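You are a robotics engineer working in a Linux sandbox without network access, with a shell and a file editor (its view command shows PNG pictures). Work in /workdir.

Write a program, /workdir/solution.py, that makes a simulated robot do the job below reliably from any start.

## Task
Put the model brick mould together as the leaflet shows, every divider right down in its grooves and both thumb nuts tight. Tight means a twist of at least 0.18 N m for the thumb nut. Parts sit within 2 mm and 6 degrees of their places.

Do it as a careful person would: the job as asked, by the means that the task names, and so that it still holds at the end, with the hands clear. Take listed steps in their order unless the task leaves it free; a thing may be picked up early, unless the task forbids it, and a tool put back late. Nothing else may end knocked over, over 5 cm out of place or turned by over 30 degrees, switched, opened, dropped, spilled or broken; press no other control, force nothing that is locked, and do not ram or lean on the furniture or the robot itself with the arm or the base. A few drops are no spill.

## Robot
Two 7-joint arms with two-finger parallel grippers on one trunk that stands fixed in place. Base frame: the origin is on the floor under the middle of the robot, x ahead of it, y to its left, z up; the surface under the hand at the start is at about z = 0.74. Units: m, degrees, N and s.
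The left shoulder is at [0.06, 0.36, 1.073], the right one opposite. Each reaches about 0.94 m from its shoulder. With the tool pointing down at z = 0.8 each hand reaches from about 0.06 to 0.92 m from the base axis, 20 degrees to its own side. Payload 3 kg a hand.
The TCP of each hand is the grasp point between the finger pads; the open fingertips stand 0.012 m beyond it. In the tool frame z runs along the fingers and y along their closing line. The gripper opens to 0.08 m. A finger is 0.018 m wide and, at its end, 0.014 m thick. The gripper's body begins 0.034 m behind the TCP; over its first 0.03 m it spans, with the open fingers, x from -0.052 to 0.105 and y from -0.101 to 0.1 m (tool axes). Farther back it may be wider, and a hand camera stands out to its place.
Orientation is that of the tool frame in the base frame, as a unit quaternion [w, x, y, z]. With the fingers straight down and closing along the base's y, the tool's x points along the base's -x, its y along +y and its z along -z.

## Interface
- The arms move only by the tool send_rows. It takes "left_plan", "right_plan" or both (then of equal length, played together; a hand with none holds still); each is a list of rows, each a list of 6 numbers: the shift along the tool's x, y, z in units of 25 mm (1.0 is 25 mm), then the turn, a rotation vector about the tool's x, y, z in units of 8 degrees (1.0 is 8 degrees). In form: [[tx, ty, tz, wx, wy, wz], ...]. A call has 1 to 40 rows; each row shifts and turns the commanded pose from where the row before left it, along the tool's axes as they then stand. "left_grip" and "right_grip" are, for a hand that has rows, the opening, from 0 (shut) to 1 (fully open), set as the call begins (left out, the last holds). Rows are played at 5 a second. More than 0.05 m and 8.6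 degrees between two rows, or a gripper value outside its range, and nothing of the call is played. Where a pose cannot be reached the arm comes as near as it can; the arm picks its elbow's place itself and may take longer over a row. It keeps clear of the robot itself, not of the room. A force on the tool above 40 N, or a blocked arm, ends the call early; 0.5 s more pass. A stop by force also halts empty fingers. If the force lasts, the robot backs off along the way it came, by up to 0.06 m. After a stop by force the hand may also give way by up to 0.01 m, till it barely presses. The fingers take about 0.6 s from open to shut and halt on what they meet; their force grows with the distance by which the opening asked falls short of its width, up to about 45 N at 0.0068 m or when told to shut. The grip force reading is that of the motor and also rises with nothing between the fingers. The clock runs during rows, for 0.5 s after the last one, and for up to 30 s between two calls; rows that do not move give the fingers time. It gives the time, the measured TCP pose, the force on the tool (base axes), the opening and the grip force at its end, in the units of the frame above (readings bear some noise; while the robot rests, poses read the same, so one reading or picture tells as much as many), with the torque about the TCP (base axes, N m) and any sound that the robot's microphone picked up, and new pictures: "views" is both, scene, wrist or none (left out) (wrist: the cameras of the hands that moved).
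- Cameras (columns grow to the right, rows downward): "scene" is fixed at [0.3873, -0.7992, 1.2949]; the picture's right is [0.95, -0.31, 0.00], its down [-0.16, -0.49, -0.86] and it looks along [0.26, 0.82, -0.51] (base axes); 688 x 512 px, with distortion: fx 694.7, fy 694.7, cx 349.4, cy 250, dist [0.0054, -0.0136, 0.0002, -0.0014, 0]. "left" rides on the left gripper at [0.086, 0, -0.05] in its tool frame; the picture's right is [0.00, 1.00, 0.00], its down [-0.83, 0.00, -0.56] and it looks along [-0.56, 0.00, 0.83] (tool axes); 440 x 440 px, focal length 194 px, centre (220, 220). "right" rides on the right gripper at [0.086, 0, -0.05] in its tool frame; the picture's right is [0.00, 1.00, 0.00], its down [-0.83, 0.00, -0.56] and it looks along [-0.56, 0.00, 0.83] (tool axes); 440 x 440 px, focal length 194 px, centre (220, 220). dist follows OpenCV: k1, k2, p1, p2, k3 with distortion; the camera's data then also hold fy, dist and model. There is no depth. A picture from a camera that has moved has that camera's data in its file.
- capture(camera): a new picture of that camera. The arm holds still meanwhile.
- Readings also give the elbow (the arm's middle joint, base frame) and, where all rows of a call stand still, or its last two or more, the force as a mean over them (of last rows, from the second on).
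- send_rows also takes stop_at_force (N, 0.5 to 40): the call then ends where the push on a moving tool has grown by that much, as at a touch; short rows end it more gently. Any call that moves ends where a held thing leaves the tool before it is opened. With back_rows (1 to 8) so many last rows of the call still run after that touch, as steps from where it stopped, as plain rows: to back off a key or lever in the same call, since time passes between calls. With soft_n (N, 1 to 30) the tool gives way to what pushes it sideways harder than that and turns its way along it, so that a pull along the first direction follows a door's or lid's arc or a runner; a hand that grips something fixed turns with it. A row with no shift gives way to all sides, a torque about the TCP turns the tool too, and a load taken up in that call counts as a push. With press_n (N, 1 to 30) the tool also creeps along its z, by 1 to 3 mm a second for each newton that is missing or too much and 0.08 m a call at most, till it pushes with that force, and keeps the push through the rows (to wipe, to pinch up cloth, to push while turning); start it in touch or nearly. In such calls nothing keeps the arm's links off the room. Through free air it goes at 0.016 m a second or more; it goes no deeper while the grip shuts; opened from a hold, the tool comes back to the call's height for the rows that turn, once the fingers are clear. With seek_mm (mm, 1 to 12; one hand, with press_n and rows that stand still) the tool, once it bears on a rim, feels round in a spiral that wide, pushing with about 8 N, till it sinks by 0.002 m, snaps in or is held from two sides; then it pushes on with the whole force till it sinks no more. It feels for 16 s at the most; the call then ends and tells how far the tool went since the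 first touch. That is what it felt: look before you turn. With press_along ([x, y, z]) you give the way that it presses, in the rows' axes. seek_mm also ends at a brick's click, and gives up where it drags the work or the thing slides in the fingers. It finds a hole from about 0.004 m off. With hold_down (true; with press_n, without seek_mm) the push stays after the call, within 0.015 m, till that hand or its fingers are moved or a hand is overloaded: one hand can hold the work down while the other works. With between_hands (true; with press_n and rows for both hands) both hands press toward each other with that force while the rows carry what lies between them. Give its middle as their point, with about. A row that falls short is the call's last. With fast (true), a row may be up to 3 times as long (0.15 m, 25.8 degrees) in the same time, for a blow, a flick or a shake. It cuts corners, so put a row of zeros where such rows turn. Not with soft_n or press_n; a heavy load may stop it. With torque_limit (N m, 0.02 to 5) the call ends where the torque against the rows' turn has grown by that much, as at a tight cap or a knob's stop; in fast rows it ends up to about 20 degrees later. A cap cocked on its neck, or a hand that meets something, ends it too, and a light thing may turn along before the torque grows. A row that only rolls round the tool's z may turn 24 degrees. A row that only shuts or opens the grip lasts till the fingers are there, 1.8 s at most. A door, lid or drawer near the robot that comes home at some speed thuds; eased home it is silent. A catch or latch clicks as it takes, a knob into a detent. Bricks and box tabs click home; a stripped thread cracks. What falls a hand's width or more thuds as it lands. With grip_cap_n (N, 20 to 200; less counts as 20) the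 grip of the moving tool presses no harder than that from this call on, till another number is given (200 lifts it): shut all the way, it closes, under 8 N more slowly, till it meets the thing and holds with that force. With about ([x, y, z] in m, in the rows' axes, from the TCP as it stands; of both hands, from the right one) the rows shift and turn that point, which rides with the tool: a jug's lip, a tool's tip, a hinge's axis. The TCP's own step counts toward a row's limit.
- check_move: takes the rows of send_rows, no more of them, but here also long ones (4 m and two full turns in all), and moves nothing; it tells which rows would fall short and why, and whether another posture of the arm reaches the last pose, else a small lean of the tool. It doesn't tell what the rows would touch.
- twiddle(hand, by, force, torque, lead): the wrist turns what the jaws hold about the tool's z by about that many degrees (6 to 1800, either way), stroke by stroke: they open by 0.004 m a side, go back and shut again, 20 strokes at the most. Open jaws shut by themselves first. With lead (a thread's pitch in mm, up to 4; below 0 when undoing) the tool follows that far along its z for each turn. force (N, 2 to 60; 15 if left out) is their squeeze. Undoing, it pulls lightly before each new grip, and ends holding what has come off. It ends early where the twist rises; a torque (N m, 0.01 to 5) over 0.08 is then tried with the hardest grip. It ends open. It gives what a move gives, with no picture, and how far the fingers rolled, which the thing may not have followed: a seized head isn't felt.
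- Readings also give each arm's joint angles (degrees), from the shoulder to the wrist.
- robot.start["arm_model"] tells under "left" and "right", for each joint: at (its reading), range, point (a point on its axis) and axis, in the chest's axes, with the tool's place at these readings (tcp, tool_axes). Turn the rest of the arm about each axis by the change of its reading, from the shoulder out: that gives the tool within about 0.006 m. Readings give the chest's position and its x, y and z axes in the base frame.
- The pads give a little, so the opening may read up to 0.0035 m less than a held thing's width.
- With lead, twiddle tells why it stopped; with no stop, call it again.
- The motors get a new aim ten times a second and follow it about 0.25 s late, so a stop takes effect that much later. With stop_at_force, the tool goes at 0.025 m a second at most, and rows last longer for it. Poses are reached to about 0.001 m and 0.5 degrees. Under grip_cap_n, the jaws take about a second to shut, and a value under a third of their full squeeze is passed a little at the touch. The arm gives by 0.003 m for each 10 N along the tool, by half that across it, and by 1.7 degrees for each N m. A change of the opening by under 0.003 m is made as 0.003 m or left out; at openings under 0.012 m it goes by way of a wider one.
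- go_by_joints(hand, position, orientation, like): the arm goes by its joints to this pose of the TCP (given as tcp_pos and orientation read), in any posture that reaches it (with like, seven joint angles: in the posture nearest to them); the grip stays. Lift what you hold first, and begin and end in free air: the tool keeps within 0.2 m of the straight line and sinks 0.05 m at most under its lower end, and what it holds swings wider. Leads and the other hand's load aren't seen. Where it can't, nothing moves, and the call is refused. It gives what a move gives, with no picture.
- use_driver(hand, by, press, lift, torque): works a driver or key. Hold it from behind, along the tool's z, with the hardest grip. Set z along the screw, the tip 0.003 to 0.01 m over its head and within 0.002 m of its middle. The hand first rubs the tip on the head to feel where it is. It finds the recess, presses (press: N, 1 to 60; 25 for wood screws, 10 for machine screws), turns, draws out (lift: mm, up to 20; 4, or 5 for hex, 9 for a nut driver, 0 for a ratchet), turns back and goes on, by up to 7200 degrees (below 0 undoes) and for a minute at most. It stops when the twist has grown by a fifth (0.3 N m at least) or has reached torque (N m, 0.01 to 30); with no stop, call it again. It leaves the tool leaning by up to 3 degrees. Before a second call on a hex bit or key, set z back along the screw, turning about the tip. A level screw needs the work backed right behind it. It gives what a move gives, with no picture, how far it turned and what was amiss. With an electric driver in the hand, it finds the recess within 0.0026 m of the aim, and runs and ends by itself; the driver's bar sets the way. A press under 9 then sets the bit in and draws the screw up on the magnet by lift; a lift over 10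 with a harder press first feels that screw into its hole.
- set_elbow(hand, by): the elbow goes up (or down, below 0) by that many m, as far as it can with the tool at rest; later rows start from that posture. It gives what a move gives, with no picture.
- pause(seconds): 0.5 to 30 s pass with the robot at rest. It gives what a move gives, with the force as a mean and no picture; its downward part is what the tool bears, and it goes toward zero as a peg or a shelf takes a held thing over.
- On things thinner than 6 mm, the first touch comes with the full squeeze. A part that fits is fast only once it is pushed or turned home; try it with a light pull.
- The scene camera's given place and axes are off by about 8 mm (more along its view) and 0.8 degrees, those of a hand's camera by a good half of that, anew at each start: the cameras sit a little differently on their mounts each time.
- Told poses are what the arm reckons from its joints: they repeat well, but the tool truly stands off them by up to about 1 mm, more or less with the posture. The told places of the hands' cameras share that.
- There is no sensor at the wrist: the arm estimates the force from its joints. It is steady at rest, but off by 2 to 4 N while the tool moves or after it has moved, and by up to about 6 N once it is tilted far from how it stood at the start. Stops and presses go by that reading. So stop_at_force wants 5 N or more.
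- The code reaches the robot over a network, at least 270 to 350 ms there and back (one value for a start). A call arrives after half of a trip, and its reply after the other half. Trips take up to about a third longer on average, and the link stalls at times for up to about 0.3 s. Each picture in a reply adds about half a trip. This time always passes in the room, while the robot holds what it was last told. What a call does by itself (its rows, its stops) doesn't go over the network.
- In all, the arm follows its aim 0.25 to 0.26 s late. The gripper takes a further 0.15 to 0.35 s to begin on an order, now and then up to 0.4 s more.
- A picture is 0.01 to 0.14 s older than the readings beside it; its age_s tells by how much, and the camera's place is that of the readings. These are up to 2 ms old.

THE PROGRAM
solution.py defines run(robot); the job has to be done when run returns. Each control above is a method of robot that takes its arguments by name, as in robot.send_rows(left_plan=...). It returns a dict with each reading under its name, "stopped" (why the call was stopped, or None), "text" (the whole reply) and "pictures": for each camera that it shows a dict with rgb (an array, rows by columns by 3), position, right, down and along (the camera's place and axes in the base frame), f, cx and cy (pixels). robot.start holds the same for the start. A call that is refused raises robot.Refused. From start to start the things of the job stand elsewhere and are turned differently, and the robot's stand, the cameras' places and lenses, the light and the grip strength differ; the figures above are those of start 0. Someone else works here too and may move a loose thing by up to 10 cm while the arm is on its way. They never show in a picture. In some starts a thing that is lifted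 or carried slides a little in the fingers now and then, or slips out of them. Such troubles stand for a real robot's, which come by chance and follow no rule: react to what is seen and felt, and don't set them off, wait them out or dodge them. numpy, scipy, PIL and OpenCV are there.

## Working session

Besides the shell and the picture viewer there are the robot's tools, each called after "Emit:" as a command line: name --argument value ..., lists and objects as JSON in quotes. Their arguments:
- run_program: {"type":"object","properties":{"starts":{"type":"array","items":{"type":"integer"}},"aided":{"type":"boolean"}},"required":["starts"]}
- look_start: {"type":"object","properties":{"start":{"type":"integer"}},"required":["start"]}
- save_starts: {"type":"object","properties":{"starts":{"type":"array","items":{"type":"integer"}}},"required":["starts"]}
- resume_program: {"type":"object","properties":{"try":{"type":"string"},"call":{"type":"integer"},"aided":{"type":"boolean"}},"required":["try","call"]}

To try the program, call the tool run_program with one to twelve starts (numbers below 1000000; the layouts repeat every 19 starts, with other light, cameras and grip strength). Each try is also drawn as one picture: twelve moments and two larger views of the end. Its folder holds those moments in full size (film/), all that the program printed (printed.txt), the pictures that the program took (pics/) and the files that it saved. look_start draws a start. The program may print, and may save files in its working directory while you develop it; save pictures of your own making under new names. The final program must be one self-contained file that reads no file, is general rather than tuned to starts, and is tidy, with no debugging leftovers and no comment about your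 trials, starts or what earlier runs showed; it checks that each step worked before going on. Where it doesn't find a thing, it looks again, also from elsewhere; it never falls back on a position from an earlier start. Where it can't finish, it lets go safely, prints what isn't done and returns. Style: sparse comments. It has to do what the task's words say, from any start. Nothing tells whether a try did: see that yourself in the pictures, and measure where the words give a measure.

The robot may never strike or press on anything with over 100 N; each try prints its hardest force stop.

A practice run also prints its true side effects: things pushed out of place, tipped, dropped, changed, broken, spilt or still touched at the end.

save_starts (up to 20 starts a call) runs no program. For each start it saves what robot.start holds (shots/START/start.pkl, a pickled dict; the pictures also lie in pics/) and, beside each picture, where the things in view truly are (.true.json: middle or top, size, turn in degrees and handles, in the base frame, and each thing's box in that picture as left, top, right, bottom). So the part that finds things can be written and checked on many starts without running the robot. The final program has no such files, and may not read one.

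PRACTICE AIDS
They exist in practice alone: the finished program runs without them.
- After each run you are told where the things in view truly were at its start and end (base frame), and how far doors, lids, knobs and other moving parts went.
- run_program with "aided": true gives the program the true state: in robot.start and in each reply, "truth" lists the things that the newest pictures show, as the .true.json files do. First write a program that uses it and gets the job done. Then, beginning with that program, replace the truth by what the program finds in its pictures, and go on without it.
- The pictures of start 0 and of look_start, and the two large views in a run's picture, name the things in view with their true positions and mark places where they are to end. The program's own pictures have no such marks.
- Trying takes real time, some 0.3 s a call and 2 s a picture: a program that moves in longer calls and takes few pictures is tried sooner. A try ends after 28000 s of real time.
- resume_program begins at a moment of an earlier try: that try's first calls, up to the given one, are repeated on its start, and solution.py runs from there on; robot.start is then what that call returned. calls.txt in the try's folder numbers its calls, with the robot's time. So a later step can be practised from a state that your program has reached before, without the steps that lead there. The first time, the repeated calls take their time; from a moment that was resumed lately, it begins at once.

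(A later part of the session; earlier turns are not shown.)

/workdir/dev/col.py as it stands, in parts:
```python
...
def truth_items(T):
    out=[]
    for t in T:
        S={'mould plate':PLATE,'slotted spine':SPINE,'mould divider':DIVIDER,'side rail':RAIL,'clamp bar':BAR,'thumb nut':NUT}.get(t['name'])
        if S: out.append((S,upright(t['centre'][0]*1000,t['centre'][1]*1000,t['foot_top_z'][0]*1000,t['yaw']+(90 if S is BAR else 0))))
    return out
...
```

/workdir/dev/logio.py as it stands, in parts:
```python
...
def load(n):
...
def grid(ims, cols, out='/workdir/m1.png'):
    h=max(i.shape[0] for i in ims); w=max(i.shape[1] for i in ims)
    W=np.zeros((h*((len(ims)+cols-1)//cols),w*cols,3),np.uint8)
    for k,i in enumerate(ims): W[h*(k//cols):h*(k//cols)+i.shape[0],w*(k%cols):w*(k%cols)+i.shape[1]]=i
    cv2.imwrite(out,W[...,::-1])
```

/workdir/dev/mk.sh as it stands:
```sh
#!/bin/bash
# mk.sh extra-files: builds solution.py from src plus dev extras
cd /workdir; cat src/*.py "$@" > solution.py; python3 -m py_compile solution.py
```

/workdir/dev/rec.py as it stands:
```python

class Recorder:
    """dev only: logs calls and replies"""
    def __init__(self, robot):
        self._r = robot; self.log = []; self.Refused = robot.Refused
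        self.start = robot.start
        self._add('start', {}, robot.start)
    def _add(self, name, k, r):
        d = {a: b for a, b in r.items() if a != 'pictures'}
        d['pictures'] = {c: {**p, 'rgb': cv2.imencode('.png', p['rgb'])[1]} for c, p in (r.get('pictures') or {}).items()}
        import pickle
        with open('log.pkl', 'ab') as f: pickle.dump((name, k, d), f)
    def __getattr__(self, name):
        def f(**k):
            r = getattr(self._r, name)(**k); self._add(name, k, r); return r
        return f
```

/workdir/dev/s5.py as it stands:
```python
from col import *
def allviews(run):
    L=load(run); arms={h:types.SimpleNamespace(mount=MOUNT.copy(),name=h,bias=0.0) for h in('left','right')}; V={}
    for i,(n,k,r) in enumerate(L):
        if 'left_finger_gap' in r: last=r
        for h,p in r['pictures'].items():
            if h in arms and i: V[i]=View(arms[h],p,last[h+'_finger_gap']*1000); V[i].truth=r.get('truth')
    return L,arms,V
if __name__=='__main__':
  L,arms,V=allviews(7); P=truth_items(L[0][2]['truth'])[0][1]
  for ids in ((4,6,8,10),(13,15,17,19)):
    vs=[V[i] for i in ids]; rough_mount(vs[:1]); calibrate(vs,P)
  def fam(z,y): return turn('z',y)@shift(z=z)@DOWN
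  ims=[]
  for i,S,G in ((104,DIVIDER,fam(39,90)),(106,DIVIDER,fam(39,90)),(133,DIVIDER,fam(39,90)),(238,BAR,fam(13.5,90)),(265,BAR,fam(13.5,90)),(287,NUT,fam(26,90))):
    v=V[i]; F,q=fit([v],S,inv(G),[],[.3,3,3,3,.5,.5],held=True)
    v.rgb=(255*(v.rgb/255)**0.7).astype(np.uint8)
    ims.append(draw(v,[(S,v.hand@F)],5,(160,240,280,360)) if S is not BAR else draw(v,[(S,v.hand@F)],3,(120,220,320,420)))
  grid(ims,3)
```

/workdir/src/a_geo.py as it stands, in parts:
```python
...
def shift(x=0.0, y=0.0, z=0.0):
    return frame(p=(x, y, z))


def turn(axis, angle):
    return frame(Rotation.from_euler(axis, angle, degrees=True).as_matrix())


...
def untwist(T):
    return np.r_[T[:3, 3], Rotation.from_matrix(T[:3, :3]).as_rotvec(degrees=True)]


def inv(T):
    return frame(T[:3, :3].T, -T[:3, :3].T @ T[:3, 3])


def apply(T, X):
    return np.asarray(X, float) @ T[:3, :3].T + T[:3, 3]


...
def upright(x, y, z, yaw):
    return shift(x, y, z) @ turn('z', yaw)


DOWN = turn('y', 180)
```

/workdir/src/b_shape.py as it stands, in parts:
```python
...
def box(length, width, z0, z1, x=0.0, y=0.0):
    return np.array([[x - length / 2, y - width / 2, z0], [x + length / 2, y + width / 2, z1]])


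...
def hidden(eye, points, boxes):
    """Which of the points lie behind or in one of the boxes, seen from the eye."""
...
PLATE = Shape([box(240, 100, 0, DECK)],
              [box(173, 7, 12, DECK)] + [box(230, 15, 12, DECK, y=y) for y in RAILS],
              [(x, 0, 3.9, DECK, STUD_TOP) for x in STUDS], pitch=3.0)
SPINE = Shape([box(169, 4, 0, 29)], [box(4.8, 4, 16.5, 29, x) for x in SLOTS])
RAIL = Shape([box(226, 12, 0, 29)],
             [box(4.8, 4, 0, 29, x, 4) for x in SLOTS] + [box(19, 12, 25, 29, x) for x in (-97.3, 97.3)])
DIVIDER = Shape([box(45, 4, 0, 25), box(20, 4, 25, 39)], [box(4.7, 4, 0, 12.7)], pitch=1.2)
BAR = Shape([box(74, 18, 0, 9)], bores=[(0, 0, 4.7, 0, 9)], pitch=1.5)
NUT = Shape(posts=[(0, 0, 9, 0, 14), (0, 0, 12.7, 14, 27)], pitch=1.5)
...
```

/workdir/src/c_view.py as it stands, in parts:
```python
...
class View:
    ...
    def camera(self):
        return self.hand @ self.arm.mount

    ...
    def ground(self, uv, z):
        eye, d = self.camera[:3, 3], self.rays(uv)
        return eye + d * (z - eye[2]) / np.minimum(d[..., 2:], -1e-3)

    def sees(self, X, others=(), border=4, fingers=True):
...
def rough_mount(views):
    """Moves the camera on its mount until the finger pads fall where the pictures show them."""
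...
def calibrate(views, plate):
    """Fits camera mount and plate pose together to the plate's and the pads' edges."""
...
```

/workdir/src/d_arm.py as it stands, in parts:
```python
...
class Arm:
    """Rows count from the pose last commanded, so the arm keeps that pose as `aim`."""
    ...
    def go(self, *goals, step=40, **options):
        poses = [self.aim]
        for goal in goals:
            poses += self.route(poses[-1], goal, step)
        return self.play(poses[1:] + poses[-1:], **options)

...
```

```bash
cd /workdir; export OMP_NUM_THREADS=1; cat > dev/s6.py <<'E'
from s5 import *
import glob,os
# cache calibrated survey views of run 008
out={}
for d in sorted(glob.glob('runs/008_*')):
    s=int(d.split('start')[1]); L,arms,V=allviews(d); items=truth_items(L[0][2]['truth']); ids=sorted(V)
    for h,k in (('right',0),('left',8)):
        vs=[V[i] for i in ids[k:k+8]]; rough_mount(vs[:1]); P=calibrate(vs[1:5],items[0][1]); out[s,h]=(arms[h].mount,P,ids[k:k+8])
    print(s,out[s,'right'][1][:3,3]-items[0][1][:3,3],out[s,'left'][1][:3,3]-items[0][1][:3,3])
pickle.dump(out,open('dev/cal8.pkl','wb'))
E
python3 dev/s6.py
cat > dev/d8.py <<'E'
from s5 import *
CAL=pickle.load(open('/workdir/dev/cal8.pkl','rb')); STARTS=sorted({s for s,_ in CAL})
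def get8(s):
    L,arms,V=allviews(f'/workdir/runs/008_start{s}')
    for h in arms:
        a=arms[h]; a.mount,P,a.ids=CAL[s,h]; a.bias=P[2,3]-741.5; a.plate=shift(z=-a.bias)@P; a.views=[V[i] for i in a.ids]
    for v in V.values(): v.tool=shift(z=-v.arm.bias)@v.tool
    return L,arms,V
E
cat > dev/s7.py <<'E'
from d8 import *
names={id(PLATE):'plate',id(SPINE):'spine',id(DIVIDER):'div',id(RAIL):'rail',id(BAR):'bar',id(NUT):'nut'}
uu=np.stack(np.meshgrid(np.arange(440),np.arange(440)),-1).reshape(-1,2).astype(float)
data={}; ims=[]
for s in STARTS:
    L,arms,V=get8(s); items=truth_items(L[0][2]['truth'])
    bs=[t for t in L[0][2]['truth'] if 'board' in t['name']]
    for h,a in arms.items():
        for v in a.views[5:8]:
            eye=v.camera[:3,3]; G=v.ground(uu,740); free=v.sees(G).reshape(440,440); free=cv2.erode(free.astype(np.uint8),np.ones((7,7)))>0
            lab=np.full((440,440),'',object); lab[((G[:,0]>400)&(G[:,0]<850)&(abs(G[:,1])<550)).reshape(440,440)]='table'
            sil=lambda B,T: hidden(apply(inv(T),eye),apply(inv(T),G),B).reshape(440,440).astype(np.uint8)
            for nm,B,T in [('wood',np.array([box(290,250,0,8)]),upright(b['centre'][0]*1000,b['centre'][1]*1000,740,b['yaw'])) for b in bs]+[(names[id(S)],S.boxes[S.boxes[:,1,2]>12] if S is SPINE else S.boxes,T) for S,T in items]:
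                if nm in('spine','div'): B=B.copy(); B[:,0,2]=np.maximum(B[:,0,2],11)
                k=sil(B,T); lab[cv2.dilate(k,np.ones((5,5) if nm!='wood' else (41,41)))>0]=''; lab[cv2.erode(k,np.ones((3,3) if nm!='wood' else (41,41)))>0]=nm
            f=v.smooth+6; F=np.dstack([np.log(f[...,0]/f[...,1]),np.log(f[...,2]/f[...,1]),np.log(f[...,1])])
            for nm in list(names.values())+['table','wood']:
                k=(lab==nm)&free
                if k.any(): data.setdefault((s,h),{}).setdefault(nm,[]).append(F[k][::max(1,k.sum()//3000)])
            if s in(0,10) and len(ims)<8 and v is not a.views[5]: ims.append(v.rgb)
data={k:{n:np.concatenate(x) for n,x in d.items()} for k,d in data.items()}
pickle.dump(data,open('dev/col8.pkl','wb')); grid(ims,4)
W=np.full((700,1400,3),255,np.uint8); col=dict(plate=(120,120,120),spine=(0,200,200),div=(230,200,0),rail=(0,0,255),bar=(0,0,0),nut=(255,0,0),table=(0,170,0),wood=(150,90,30))
for k,d in data.items():
    t=np.median(d['table'],0)
    for n,x in d.items():
        for u,w,l in x[::max(1,len(x)//150)]-t:
            cv2.circle(W,(int(350+u*350),int(250-w*250)),1,col[n],-1); cv2.circle(W,(int(700+400+w*180),int(200-l*160)),1,col[n],-1)
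for g in np.arange(-2,2.1,.5): cv2.putText(W,'%.1f'%g,(int(350+g*350),690),0,.4,(0,0,0)); cv2.putText(W,'%.1f'%g,(0,int(250-g*250)),0,.4,(0,0,0)); cv2.putText(W,'%.1f'%g,(int(1100+g*180),690),0,.4,(0,0,0)); cv2.putText(W,'%.1f'%g,(705,int(200-g*160)),0,.4,(0,0,0))
grid([W],1,'m2.png')
print(np.array([np.median(d['table'],0) for d in data.values()]).T); print(np.array([np.median(d['wood'],0)-np.median(d['table'],0) for d in data.values()]).T)
E
python3 dev/s7.py
```

```text
0 [ 0.02 -1.02  1.24] [-0.92 -0.3   0.11]
10 [0.21 0.79 0.76] [1.88 1.33 0.67]
12 [-0.48  0.65 -0.72] [1.26 0.21 0.85]
14 [-0.62  1.17  1.94] [ 0.41  0.17 -0.1 ]
15 [0.02 0.27 1.04] [1.64 0.16 0.25]
16 [-0.99 -0.6   0.67] [-1.04  0.03 -0.22]
18 [ 1.39 -0.82  0.95] [-0.69 -1.53 -0.3 ]
3 [-0.29 -0.14  0.04] [ 1.31 -1.48  0.41]
5 [1.42 1.11 0.85] [ 0.84 -0.96 -0.71]
6 [ 1.44 -0.13  0.98] [-1.17 -1.22 -0.38]
7 [ 0.72 -0.58  1.09] [-1.1  -1.   -0.43]
9 [0.28 1.01 1.07] [ 0.26 -0.61 -0.23]
[[-0.12 -0.07 -0.03 -0.09 -0.1  -0.08 -0.07 -0.05 -0.09 -0.06 -0.05 -0.06 -0.06 -0.04 -0.06 -0.04 -0.07 -0.06 -0.07 -0.07 -0.11 -0.04 -0.07  0.06]
 [-0.08 -0.08 -0.1  -0.03 -0.11 -0.09 -0.15 -0.13 -0.16 -0.14 -0.06 -0.08 -0.1  -0.11 -0.13 -0.12 -0.1  -0.1  -0.11 -0.11 -0.12 -0.15 -0.08 -0.16]
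 [ 5.    5.24  5.13  5.26  4.92  5.25  4.94  5.13  4.72  5.1   5.01  5.12  5.07  5.16  5.01  5.08  5.05  5.07  5.13  5.03  4.97  4.97  5.02  5.01]]
[[ 0.35  0.3   0.36  0.3   0.37  0.32  0.37  0.33  0.38  0.34  0.35  0.32  0.35  0.33  0.36  0.33  0.36  0.33  0.35  0.33  0.36  0.34  0.36  0.36]
 [-0.4  -0.37 -0.42 -0.37 -0.39 -0.37 -0.41 -0.38 -0.4  -0.38 -0.42 -0.39 -0.42 -0.38 -0.41 -0.38 -0.4  -0.38 -0.43 -0.39 -0.41 -0.39 -0.42 -0.39]
 [-0.21 -0.24 -0.29 -0.21 -0.18 -0.23 -0.25 -0.21 -0.16 -0.27 -0.27 -0.24 -0.31 -0.28 -0.27 -0.25 -0.28 -0.25 -0.29 -0.28 -0.29 -0.26 -0.32 -0.31]]
```

View /workdir/m1.png

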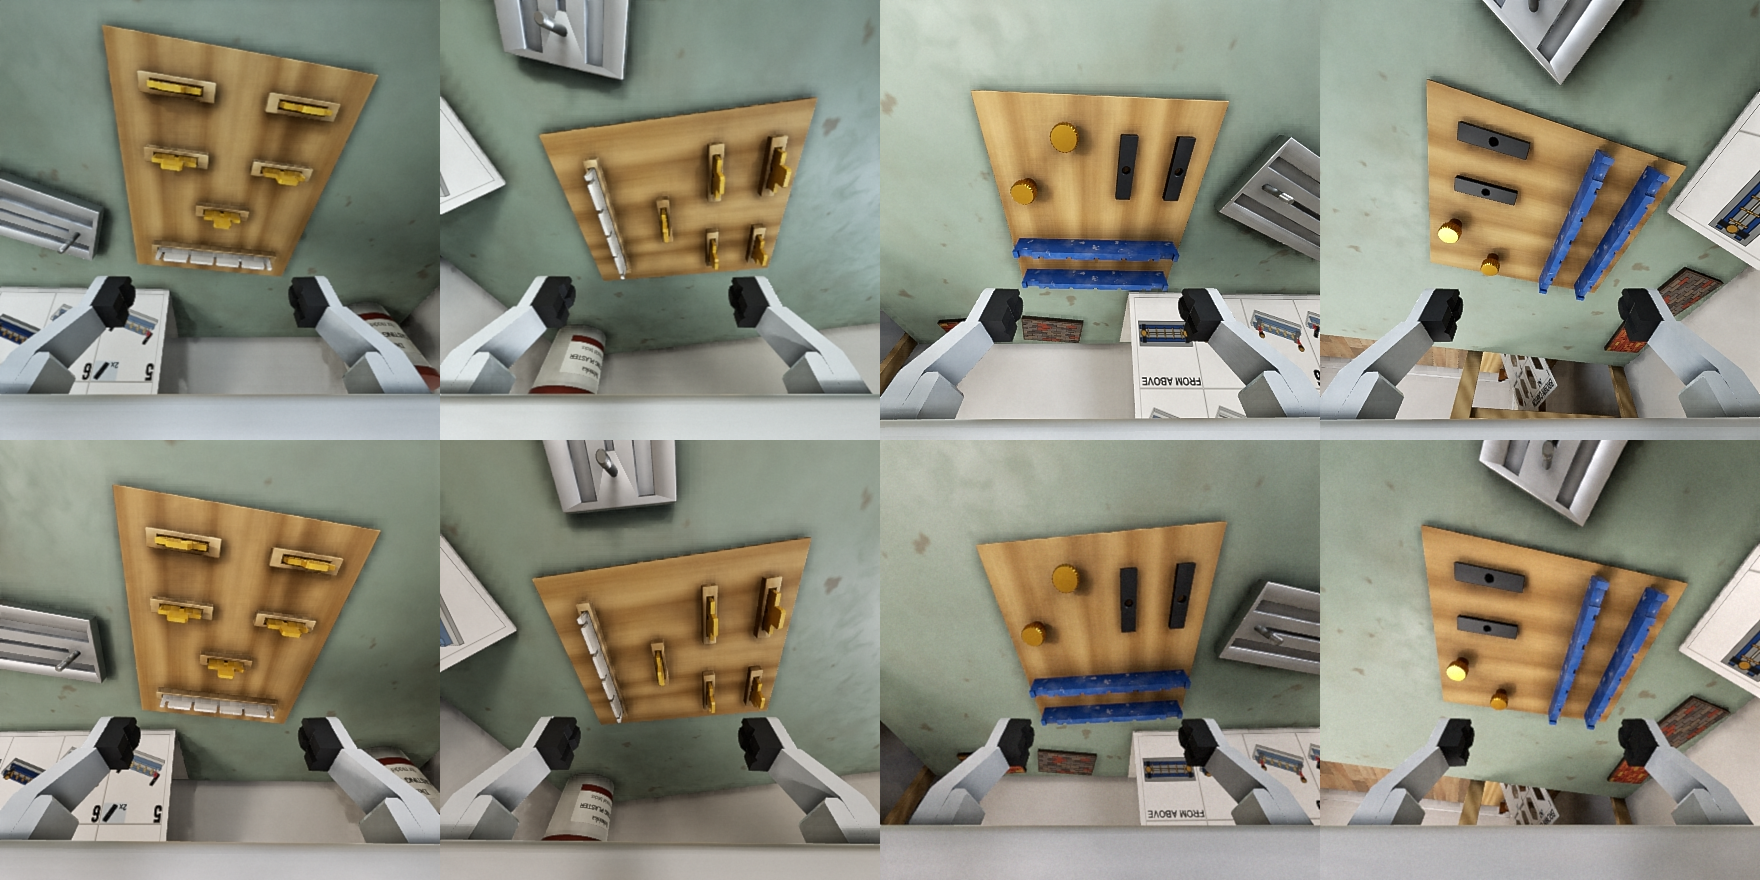

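View /workdir/m2.png

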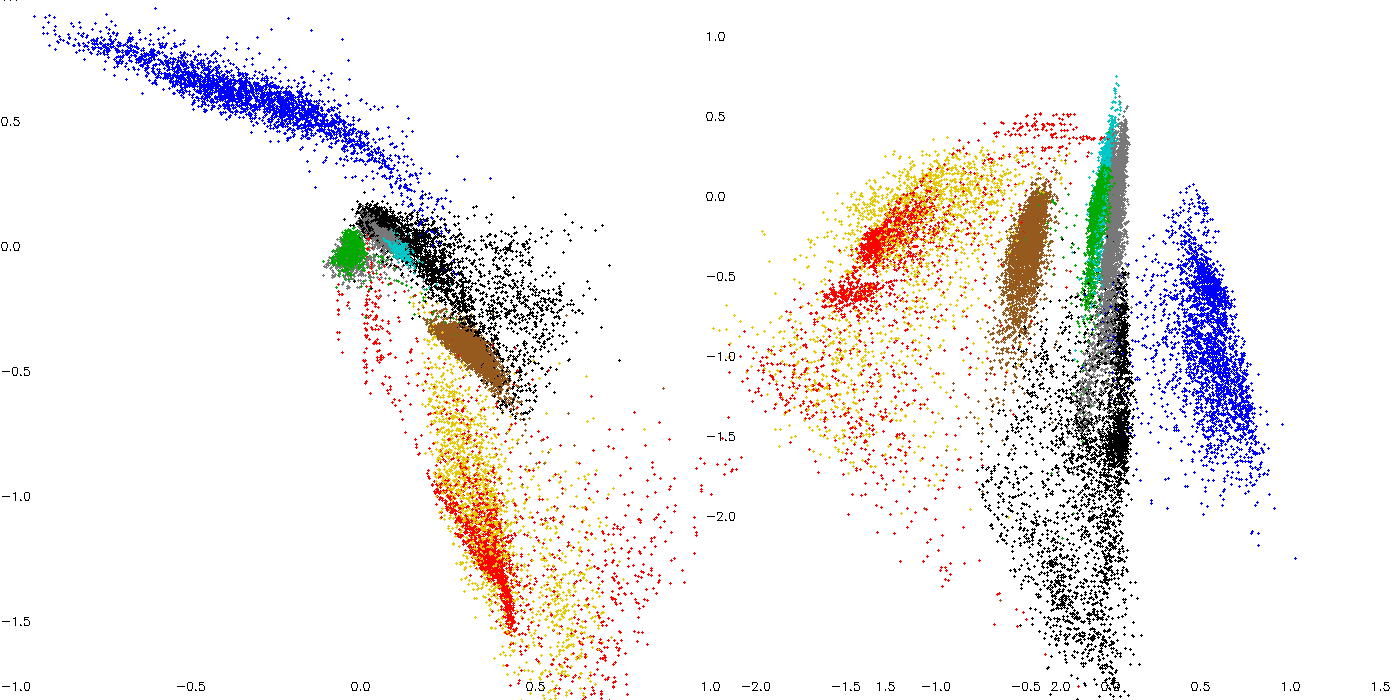

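```bash
cd /workdir; cat > dev/e7.py <<'E'
np.set_printoptions(precision=1, suppress=True, linewidth=200)
def dbg(*a):
    with open('dbg.txt','a') as f: print(*a,file=f)
def run(robot):
    robot=Recorder(robot)
    L,R=Arm(robot,'left'),Arm(robot,'right')
    home={L:upright(480,400,980,0)@DOWN,R:upright(480,-400,980,0)@DOWN}
    L.go(home[L]);R.go(home[R])
    C=shift(520,0,930)
    def hand(a,half,yaw,fwd=0,dx=0): return C@shift(dx)@turn('y',-fwd)@turn('x',-half*a.side)@turn('z',yaw)@DOWN
    first=True
    for name,half,yl,yr,fwd,dx,gl,gr in [('div90',45,-90,90,0,0,45,34),('div120',60,-90,90,0,0,45,34),('div150',75,-90,90,0,0,45,34),('opp',90,-90,90,0,0,25,34),('opp-cross',90,0,90,0,0,25,34),('rail100',45,0,180,0,50,29,26),('rail120',45,0,180,0,60,29,26),('rail80',45,0,180,0,40,29,26),('rail100b',45,-180,0,0,-50,29,26)]:
        A=hand(L,half,yl,fwd,-dx); B=hand(R,half,yr,fwd,dx)
        ok=L.go(A@shift(z=-100),A,grip=gl); ok2=R.go(B@shift(z=-90),grip=gr)
        dbg('==',name,ok,ok2,untwist(inv(A)@L.pose),untwist(inv(B@shift(z=-90))@R.pose),L.reply['left_joint angles'],R.reply['right_joint angles'],L.reply['stopped'],R.reply['stopped'])
        r=robot.check_move(right_plan=[[0,0,.2,0,0,0]]*20); dbg({k:v for k,v in r.items() if k not in('pictures','truth','text')},r['text'][:700] if first else '')
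        first=False
        R.aim=R.pose; L.aim=L.pose
        L.go(A@shift(z=-100))
    R.go(home[R]); L.go(home[L])
    r=robot.check_move(right_plan=[[-20,0,0,0,0,0]]); dbg({k:v for k,v in r.items() if k not in('pictures','truth')})
    r=robot.check_move(right_plan=[[1,0,0,0,0,0]]); dbg({k:v for k,v in r.items() if k not in('pictures','truth')})
    R.go(upright(600,-100,1000,0)@DOWN); dbg([t for t in robot.capture(camera='right')['truth'] if 'leaf' in t['name'].lower()])
    dbg([(j['range']) for j in robot.start['arm_model']['right']['joints']] if 'joints' in robot.start['arm_model']['right'] else robot.start['arm_model']['right'])
E
dev/mk.sh dev/rec.py dev/e7.py; grep -o "leaf[^}]*}" runs/005_start*/printed.txt | cut -c1-250 | head -4
```

```text
runs/005_start0/printed.txt:leaflet', 'centre': [0.976, 0.004, 0.873], 'size': [0.42, 0.193, 0.265], 'yaw': -91.0, 'tilt': 0, 'foot_top_z': [0.74, 1.005]}
runs/005_start0/printed.txt:leaflet', 'centre': [0.976, 0.004, 0.873], 'size': [0.42, 0.193, 0.265], 'yaw': -91.0, 'tilt': 0, 'foot_top_z': [0.74, 1.005]}
runs/005_start11/printed.txt:leaflet', 'centre': [1.027, 0.049, 0.873], 'size': [0.42, 0.193, 0.265], 'yaw': -89.0, 'tilt': 0, 'foot_top_z': [0.74, 1.005]}
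runs/005_start11/printed.txt:leaflet', 'centre': [1.027, 0.049, 0.873], 'size': [0.42, 0.193, 0.265], 'yaw': -89.0, 'tilt': 0, 'foot_top_z': [0.74, 1.005]}
```

Emit:
run_program --starts '[4]' --aided true

```text
start 4: the program ran to its end; ended at 98 s after 44 calls; force stops 0; side effects: none; picture: runs/009_start4/film.png
truly, at the start (base frame, m): mould plate middle [0.679, 0.065, 0.768], turned -90.0 degrees; slotted spine middle [0.78, 0.331, 0.764], turned -92.0 degrees; mould divider middle [0.578, 0.399, 0.769], turned -92.0 degrees; mould divider middle [0.573, 0.279, 0.769], turned -92.0 degrees; mould divider middle [0.643, 0.396, 0.769], turned -92.0 degrees; mould divider middle [0.638, 0.277, 0.769], turned -92.0 degrees; mould divider middle [0.705, 0.334, 0.769], turned -92.0 degrees; side rail middle [0.749, -0.208, 0.762], turned -86.0 degrees; clamp bar middle [0.628, -0.125, 0.752], turned -86.0 degrees; side rail middle [0.813, -0.204, 0.762], turned -86.0 degrees; clamp bar middle [0.632, -0.185, 0.752], turned -86.0 degrees; thumb nut middle [0.601, -0.252, 0.761], turned -86.0 degrees; thumb nut middle [0.664, -0.298, 0.761], turned -86.0 degrees; divider parts board middle [0.685, 0.335, 0.75], turned -92.0 degrees; clamp parts board middle [0.709, -0.21, 0.744], turned -86.0 degrees
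truly, at the end (base frame, m): mould plate middle [0.679, 0.065, 0.768], turned -90.0 degrees; slotted spine middle [0.78, 0.331, 0.764], turned -92.0 degrees; mould divider middle [0.578, 0.399, 0.769], turned -92.0 degrees; mould divider middle [0.573, 0.279, 0.769], turned -92.0 degrees; mould divider middle [0.643, 0.396, 0.769], turned -92.0 degrees; mould divider middle [0.638, 0.277, 0.769], turned -92.0 degrees; mould divider middle [0.705, 0.334, 0.769], turned -92.0 degrees; side rail middle [0.749, -0.208, 0.762], turned -86.0 degrees; clamp bar middle [0.628, -0.125, 0.752], turned -86.0 degrees; side rail middle [0.813, -0.204, 0.762], turned -86.0 degrees; clamp bar middle [0.632, -0.185, 0.752], turned -86.0 degrees; thumb nut middle [0.601, -0.252, 0.761], turned -86.0 degrees; thumb nut middle [0.664, -0.298, 0.761], turned -86.0 degrees; clamp parts board middle [0.709, -0.21, 0.744], turned -86.0 degrees; divider parts board middle [0.685, 0.335, 0.75], turned -92.0 degrees; mould leaflet middle [0.975, 0.065, 0.873], turned -90.0 degrees
```

```bash
cd /workdir; cat runs/009_start4/dbg.txt | cut -c1-700
```

```text
== div90 True True [-0.4  0.9 -0.1 -0.2 -0.1 -0.1] [-0.3  0.   0.1  0.1 -0.3  0. ] [46.9, 14.3, -15.0, 127.9, 79.9, 40.6, -122.5] [50.2, 2.3, -25.5, 133.9, 67.9, 45.2, -116.3] None None
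{'stopped': None, 'every row is in reach': ''} every row is in reach
== div120 True True [ 0.4 -0.5 -1.1  0.5 -0.1 -0.1] [-0.2  0.1 -0.3  0.   0.5 -0. ] [45.7, 16.4, -18.9, 129.1, 95.2, 54.9, -137.4] [45.4, 6.2, -27.2, 135.4, 84.4, 57.8, -133.9] None None
{'stopped': None, 'every row is in reach': ''} 
== div150 True True [ 0.1 -0.4  0.2 -0.2  0.2  0.1] [ 0.1 -0.6  0.6  0.  -0.3  0.1] [42.5, 20.5, -19.8, 130.0, 106.1, 70.4, -147.7] [42.4, 15.3, -30.8, 135.5, 96.6, 77.6, -146.8] None None
{'stopped': None, 'every row is in reach': ''} 
== opp True True [-0.1  0.4 -0.2  0.  -0.   0. ] [ 0.3  0.1 -0.5 -0.1  0.1 -0.2] [36.3, 26.8, -17.1, 129.3, 112.3, 87.9, -154.2] [35.3, 26.1, -27.6, 133.5, 103.8, 96.5, -155.4] None None
{'stopped': None, 'every row is in reach': ''} 
== opp-cross True True [ 0.5  0.   0.8  0.2  0.  -0. ] [ 0.2 -0.2  0.4 -0.  -0.  -0. ] [35.0, 26.6, -15.5, 129.3, 112.0, 87.3, -64.3] [35.2, 26.2, -27.4, 133.4, 104.0, 96.7, -155.0] None None
{'stopped': None, 'every row is in reach': ''} 
== rail100 True True [-0.5  0.6 -0.7 -0.1 -0.2  0.1] [-0.1 -0.6 -0.6  0.   0.1  0.1] [47.9, 8.4, -11.8, 135.8, 83.4, 36.3, -34.8] [51.8, 10.3, -30.9, 124.6, 68.2, 50.9, -206.0] None None
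{'stopped': None, 'every row is in reach': ''} 
== rail120 True True [ 0.5 -0.1  0.6  0.   0.3  0. ] [-0.4  0.4  0.8  0.  -0.2 -0.3] [47.4, 7.4, -10.4, 137.1, 84.3, 35.9, -35.2] [50.9, 12.2, -30.8, 122.5, 68.1, 52.5, -206.1] None None
{'stopped': None, 'every row is in reach': ''} 
== rail80 True True [-0.2 -0.4 -0.   0.   0.3  0. ] [ 0.5  0.2 -0.4  0.   0.2  0.2] [49.4, 9.7, -14.4, 134.1, 82.6, 38.0, -34.3] [51.8, 8.7, -30.2, 126.5, 67.9, 49.7, -206.0] None None
{'stopped': None, 'every row is in reach': ''} 
== rail100b True True [ 0.1 -0.3 -1.  -0.   0.6 -0.1] [0.  0.4 0.4 0.2 0.4 0.3] [29.3, 19.3, 0.2, 120.0, 72.7, 39.8, -208.9] [61.5, -5.7, -32.8, 142.4, 66.4, 39.3, -24.3] None None
{'stopped': None, 'every row is in reach': ''} 
{'stopped': None, 'text': 'right hand would fall short: row 1 (row 1: the arm is stretched; short by 0.121 m and 0.0 degrees; no clear posture reaches the last pose from here)', 'right hand would fall short': 'row 1 (row 1: the arm is stretched; short by 0.121 m and 0.0 degrees; no clear posture reaches the last pose from here)'}
{'stopped': None, 'text': 'every row is in reach', 'every row is in reach': ''}
[{'name': 'mould leaflet', 'centre': [0.975, 0.065, 0.873], 'size': [0.42, 0.193, 0.265], 'yaw': -90.0, 'tilt': 0, 'foot_top_z': [0.74, 1.005]}]
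{'at': [13.3, -7.84, 6.07, 129.08, 0.98, 58.69, 18.83], 'range': [[-164.0, 164.0], [-99.0, 99.0], [-164.0, 164.0], [6.0, 174.0], [-164.0, 164.0], [-33.0, 179.0], [-209.0, 119.0]], 'point': [[0.06, -0.36, 0.0], [0.06, -0.36, 0.0], [0.0181, -0.3699, 0.313], [0.0951, -0.3427, 0.3242], [0.4459, -0.2218, 0.1953], [0.4459, -0.2218, 0.1953], [0.5292, -0.1934, 0.0884]], 'axis': [[0.0, 0.0, 1.0], [-0.23, 0.9732, 0.0], [-0.1327, -0.0314, 0.9907], [-0.3306, 0.9437, -0.0144], [0.809, 0.2755, -0.5193], [-0.3222, 0.9467, 0.0002], [0.0003, 0.0003, -1.0]], 'slides': [False, False, False, False, False, False, False], 'tcp': [0.5293, -0.1934, -0.0116], 'tool_axes': [[-1.0, 0.0006, -0.0003], [0.0006, 1.0, 0.00
```

```bash
cd /workdir; ls; ls src dev runs; wc -l src/*.py; cat src/a_geo.py src/b_shape.py
```

```text
__pycache__
dev
m1.png
m2.png
m3.png
pics
runs
shots
solution.py
src
start0
tab.py
dev:
base.py
cal.pkl
cal1.py
cal2.py
cal3.py
cal4.py
cal8.pkl
calls.py
col.py
col8.pkl
d8.py
e1.py
e2.py
e3.py
e4.py
e5.py
e6.py
e7.py
logio.py
mk.sh
mont.py
rec.py
rect.py
s1.py
s12.pkl
s2.py
s3.py
s4.py
s5.py
s6.py
s7.pkl
s7.py
viz.py

runs:
002_start1
003_start4
004_start4
005_start0
005_start11
005_start13
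005_start17
005_start2
005_start4
006_start12
006_start7
007_start7
008_start0
008_start10
008_start12
008_start14
008_start15
008_start16
008_start18
008_start3
008_start5
008_start6
008_start7
008_start9
009_start4

src:
a_geo.py
b_shape.py
c_view.py
d_arm.py
   57 src/a_geo.py
  120 src/b_shape.py
  190 src/c_view.py
   87 src/d_arm.py
  454 total
"""Assembles the model brick mould. Lengths in mm, angles in degrees, poses as 4x4 matrices."""
import itertools

import cv2
import numpy as np
from scipy.spatial.transform import Rotation

norm = np.linalg.norm


def frame(R=np.eye(3), p=(0, 0, 0)):
    T = np.eye(4)
    T[:3, :3], T[:3, 3] = R, p
    return T


def shift(x=0.0, y=0.0, z=0.0):
    return frame(p=(x, y, z))


def turn(axis, angle):
    return frame(Rotation.from_euler(axis, angle, degrees=True).as_matrix())


def twist(v):
    return frame(Rotation.from_rotvec(v[3:], degrees=True).as_matrix(), v[:3])


def untwist(T):
    return np.r_[T[:3, 3], Rotation.from_matrix(T[:3, :3]).as_rotvec(degrees=True)]


def inv(T):
    return frame(T[:3, :3].T, -T[:3, :3].T @ T[:3, 3])


def apply(T, X):
    return np.asarray(X, float) @ T[:3, :3].T + T[:3, 3]


def wrap(angle):
    return (angle + 180) % 360 - 180


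def heading(T):
    return np.degrees(np.arctan2(T[1, 0], T[0, 0]))


def slant(T):
    return np.degrees(np.arccos(np.clip(T[2, 2], -1, 1)))


def upright(x, y, z, yaw):
    return shift(x, y, z) @ turn('z', yaw)


DOWN = turn('y', 180)


# ---------------------------------------------------------------- shapes

def box(length, width, z0, z1, x=0.0, y=0.0):
    return np.array([[x - length / 2, y - width / 2, z0], [x + length / 2, y + width / 2, z1]])


def corners(b):
    return np.array(list(itertools.product(*b.T)))


class Shape:
    """Boxes less cuts, with upright posts (x, y, radius, z0, z1) and bores of the same form."""

    def __init__(self, solids=(), cuts=(), posts=(), bores=(), pitch=2.0):
        self.posts, self.pitch = list(posts), pitch
        self.boxes, samples = [], []
        if solids:
            samples += self._carve(list(solids), list(cuts))
        for sense, group in ((1, posts), (-1, bores)):
            for x, y, r, z0, z1 in group:
                for z, up in ((z0, -1), (z1, 1)):
                    for a in np.linspace(0, 2 * np.pi, max(12, int(6.3 * r / pitch)), endpoint=False):
                        out = np.array([np.cos(a), np.sin(a), 0])
                        samples.append((out * r + [x, y, z], [-out[1], out[0], 0], out * sense, [0, 0, up], 1))
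        self.points, self.along, self.face_a, self.face_b, self.convex = (
            np.array(c, float) for c in zip(*samples))
        cores = [box(r * k, r * m, z0, z1, x, y) for x, y, r, z0, z1 in posts
                 for k, m in ((1.9, 0.6), (1.41, 1.41), (0.6, 1.9))]
        self.boxes = np.array(self.boxes + cores)
        self.bounds = np.array([self.points.min(0), self.points.max(0)])
        self.middle = self.bounds.mean(0)

    def _carve(self, solids, cuts):
        grid = [np.unique(np.round([b[:, k] for b in solids + cuts], 3)) for k in range(3)]
        mids = np.stack(np.meshgrid(*[(g[1:] + g[:-1]) / 2 for g in grid], indexing='ij'), -1)
        inside = lambda b: ((mids > b[0]) & (mids < b[1])).all(-1)
        full = np.any([inside(b) for b in solids], 0)
        for b in cuts:
            full &= ~inside(b)
        left = full.copy()
        while left.any():
            lo = np.argwhere(left)[0]
            hi = lo + 1
            for k in range(3):
                while hi[k] < full.shape[k] and full[tuple(
                        slice(lo[m], hi[m] + (m == k)) for m in range(3))].all():
                    hi[k] += 1
            left[tuple(slice(a, b) for a, b in zip(lo, hi))] = False
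            self.boxes.append([[grid[k][i[k]] for k in range(3)] for i in (lo, hi)])
        samples, axes = [], np.eye(3)
        for k in range(3):
            a, b = (k + 1) % 3, (k + 2) % 3
            cells = np.pad(full, 1).transpose(k, a, b)
            for i, j in itertools.product(range(len(grid[a])), range(len(grid[b]))):
                quads = [tuple(q.ravel()) for q in cells[1:-1, i:i + 2, j:j + 2]]
                start = 0
                for quad, run in itertools.groupby(quads):
                    end = start + len(list(run))
                    lo, hi, start = grid[k][start], grid[k][end], end
                    if sum(quad) % 2 == 0:
                        continue
                    convex = sum(quad) == 1
                    odd = quad.index(convex)
                    side = np.array([1 - 2 * (odd // 2), 1 - 2 * (odd % 2)]) * (1 if convex else -1)
                    n = max(2, int((hi - lo) / self.pitch))
                    for t in lo + (np.arange(n) + 0.5) * (hi - lo) / n:
                        samples.append((axes[k] * t + axes[a] * grid[a][i] + axes[b] * grid[b][j],
                                        axes[k], axes[a] * side[0], axes[b] * side[1], convex))
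        return samples

    def edges(self, eye):
        """Edge points facing the eye, their direction, and the outward direction of outline points."""
        ray = eye - self.points
        ray /= norm(ray, axis=1, keepdims=True)
        a, b = (ray * self.face_a).sum(1), (ray * self.face_b).sum(1)
        keep = np.where(self.convex > 0, np.maximum(a, b), np.minimum(a, b)) > 0.03
        points, along = [self.points[keep]], [self.along[keep]]
        out, rim = [(self.face_a + self.face_b)[keep] / 1.414], [(np.minimum(a, b) < 0.03)[keep]]
        for x, y, r, z0, z1 in self.posts:
            d = eye[:2] - (x, y)
            if norm(d) > 1.5 * r:
                z = np.arange(z0 + 1, z1 - 0.9, self.pitch / 2)
                for sign in (-1, 1):
                    angle = np.arctan2(d[1], d[0]) + sign * np.arccos(r / norm(d))
                    n = np.tile([np.cos(angle), np.sin(angle), 0], (len(z), 1))
                    points.append(n * r + np.c_[0 * z + x, 0 * z + y, z])
                    along.append(np.tile([0.0, 0, 1], (len(z), 1)))
                    out.append(n)
                    rim.append(np.ones(len(z), bool))
        return tuple(np.concatenate(c) for c in (points, along, out, rim))


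def hidden(eye, points, boxes):
    """Which of the points lie behind or in one of the boxes, seen from the eye."""
    d = points - eye
    d[np.abs(d) < 1e-9] = 1e-9
    t0, t1 = ((boxes[None, :, k] - eye) / d[:, None] for k in (0, 1))
    near, far = np.minimum(t0, t1).max(2), np.maximum(t0, t1).min(2)
    return ((near < far) & (near < 1) & (far > 0)).any(1)


TABLE = 740.0
DECK = 16.0
SLOTS = (-76.0, -38.0, 0.0, 38.0, 76.0)
STUDS = (-98.0, 98.0)
RAILS = (-25.0, 25.0)
STUD_TOP = 55.0

PLATE = Shape([box(240, 100, 0, DECK)],
              [box(173, 7, 12, DECK)] + [box(230, 15, 12, DECK, y=y) for y in RAILS],
              [(x, 0, 3.9, DECK, STUD_TOP) for x in STUDS], pitch=3.0)
SPINE = Shape([box(169, 4, 0, 29)], [box(4.8, 4, 16.5, 29, x) for x in SLOTS])
RAIL = Shape([box(226, 12, 0, 29)],
             [box(4.8, 4, 0, 29, x, 4) for x in SLOTS] + [box(19, 12, 25, 29, x) for x in (-97.3, 97.3)])
DIVIDER = Shape([box(45, 4, 0, 25), box(20, 4, 25, 39)], [box(4.7, 4, 0, 12.7)], pitch=1.2)
BAR = Shape([box(74, 18, 0, 9)], bores=[(0, 0, 4.7, 0, 9)], pitch=1.5)
NUT = Shape(posts=[(0, 0, 9, 0, 14), (0, 0, 12.7, 14, 27)], pitch=1.5)
HOLDER = Shape([box(60, 14, 0, 10)])
```

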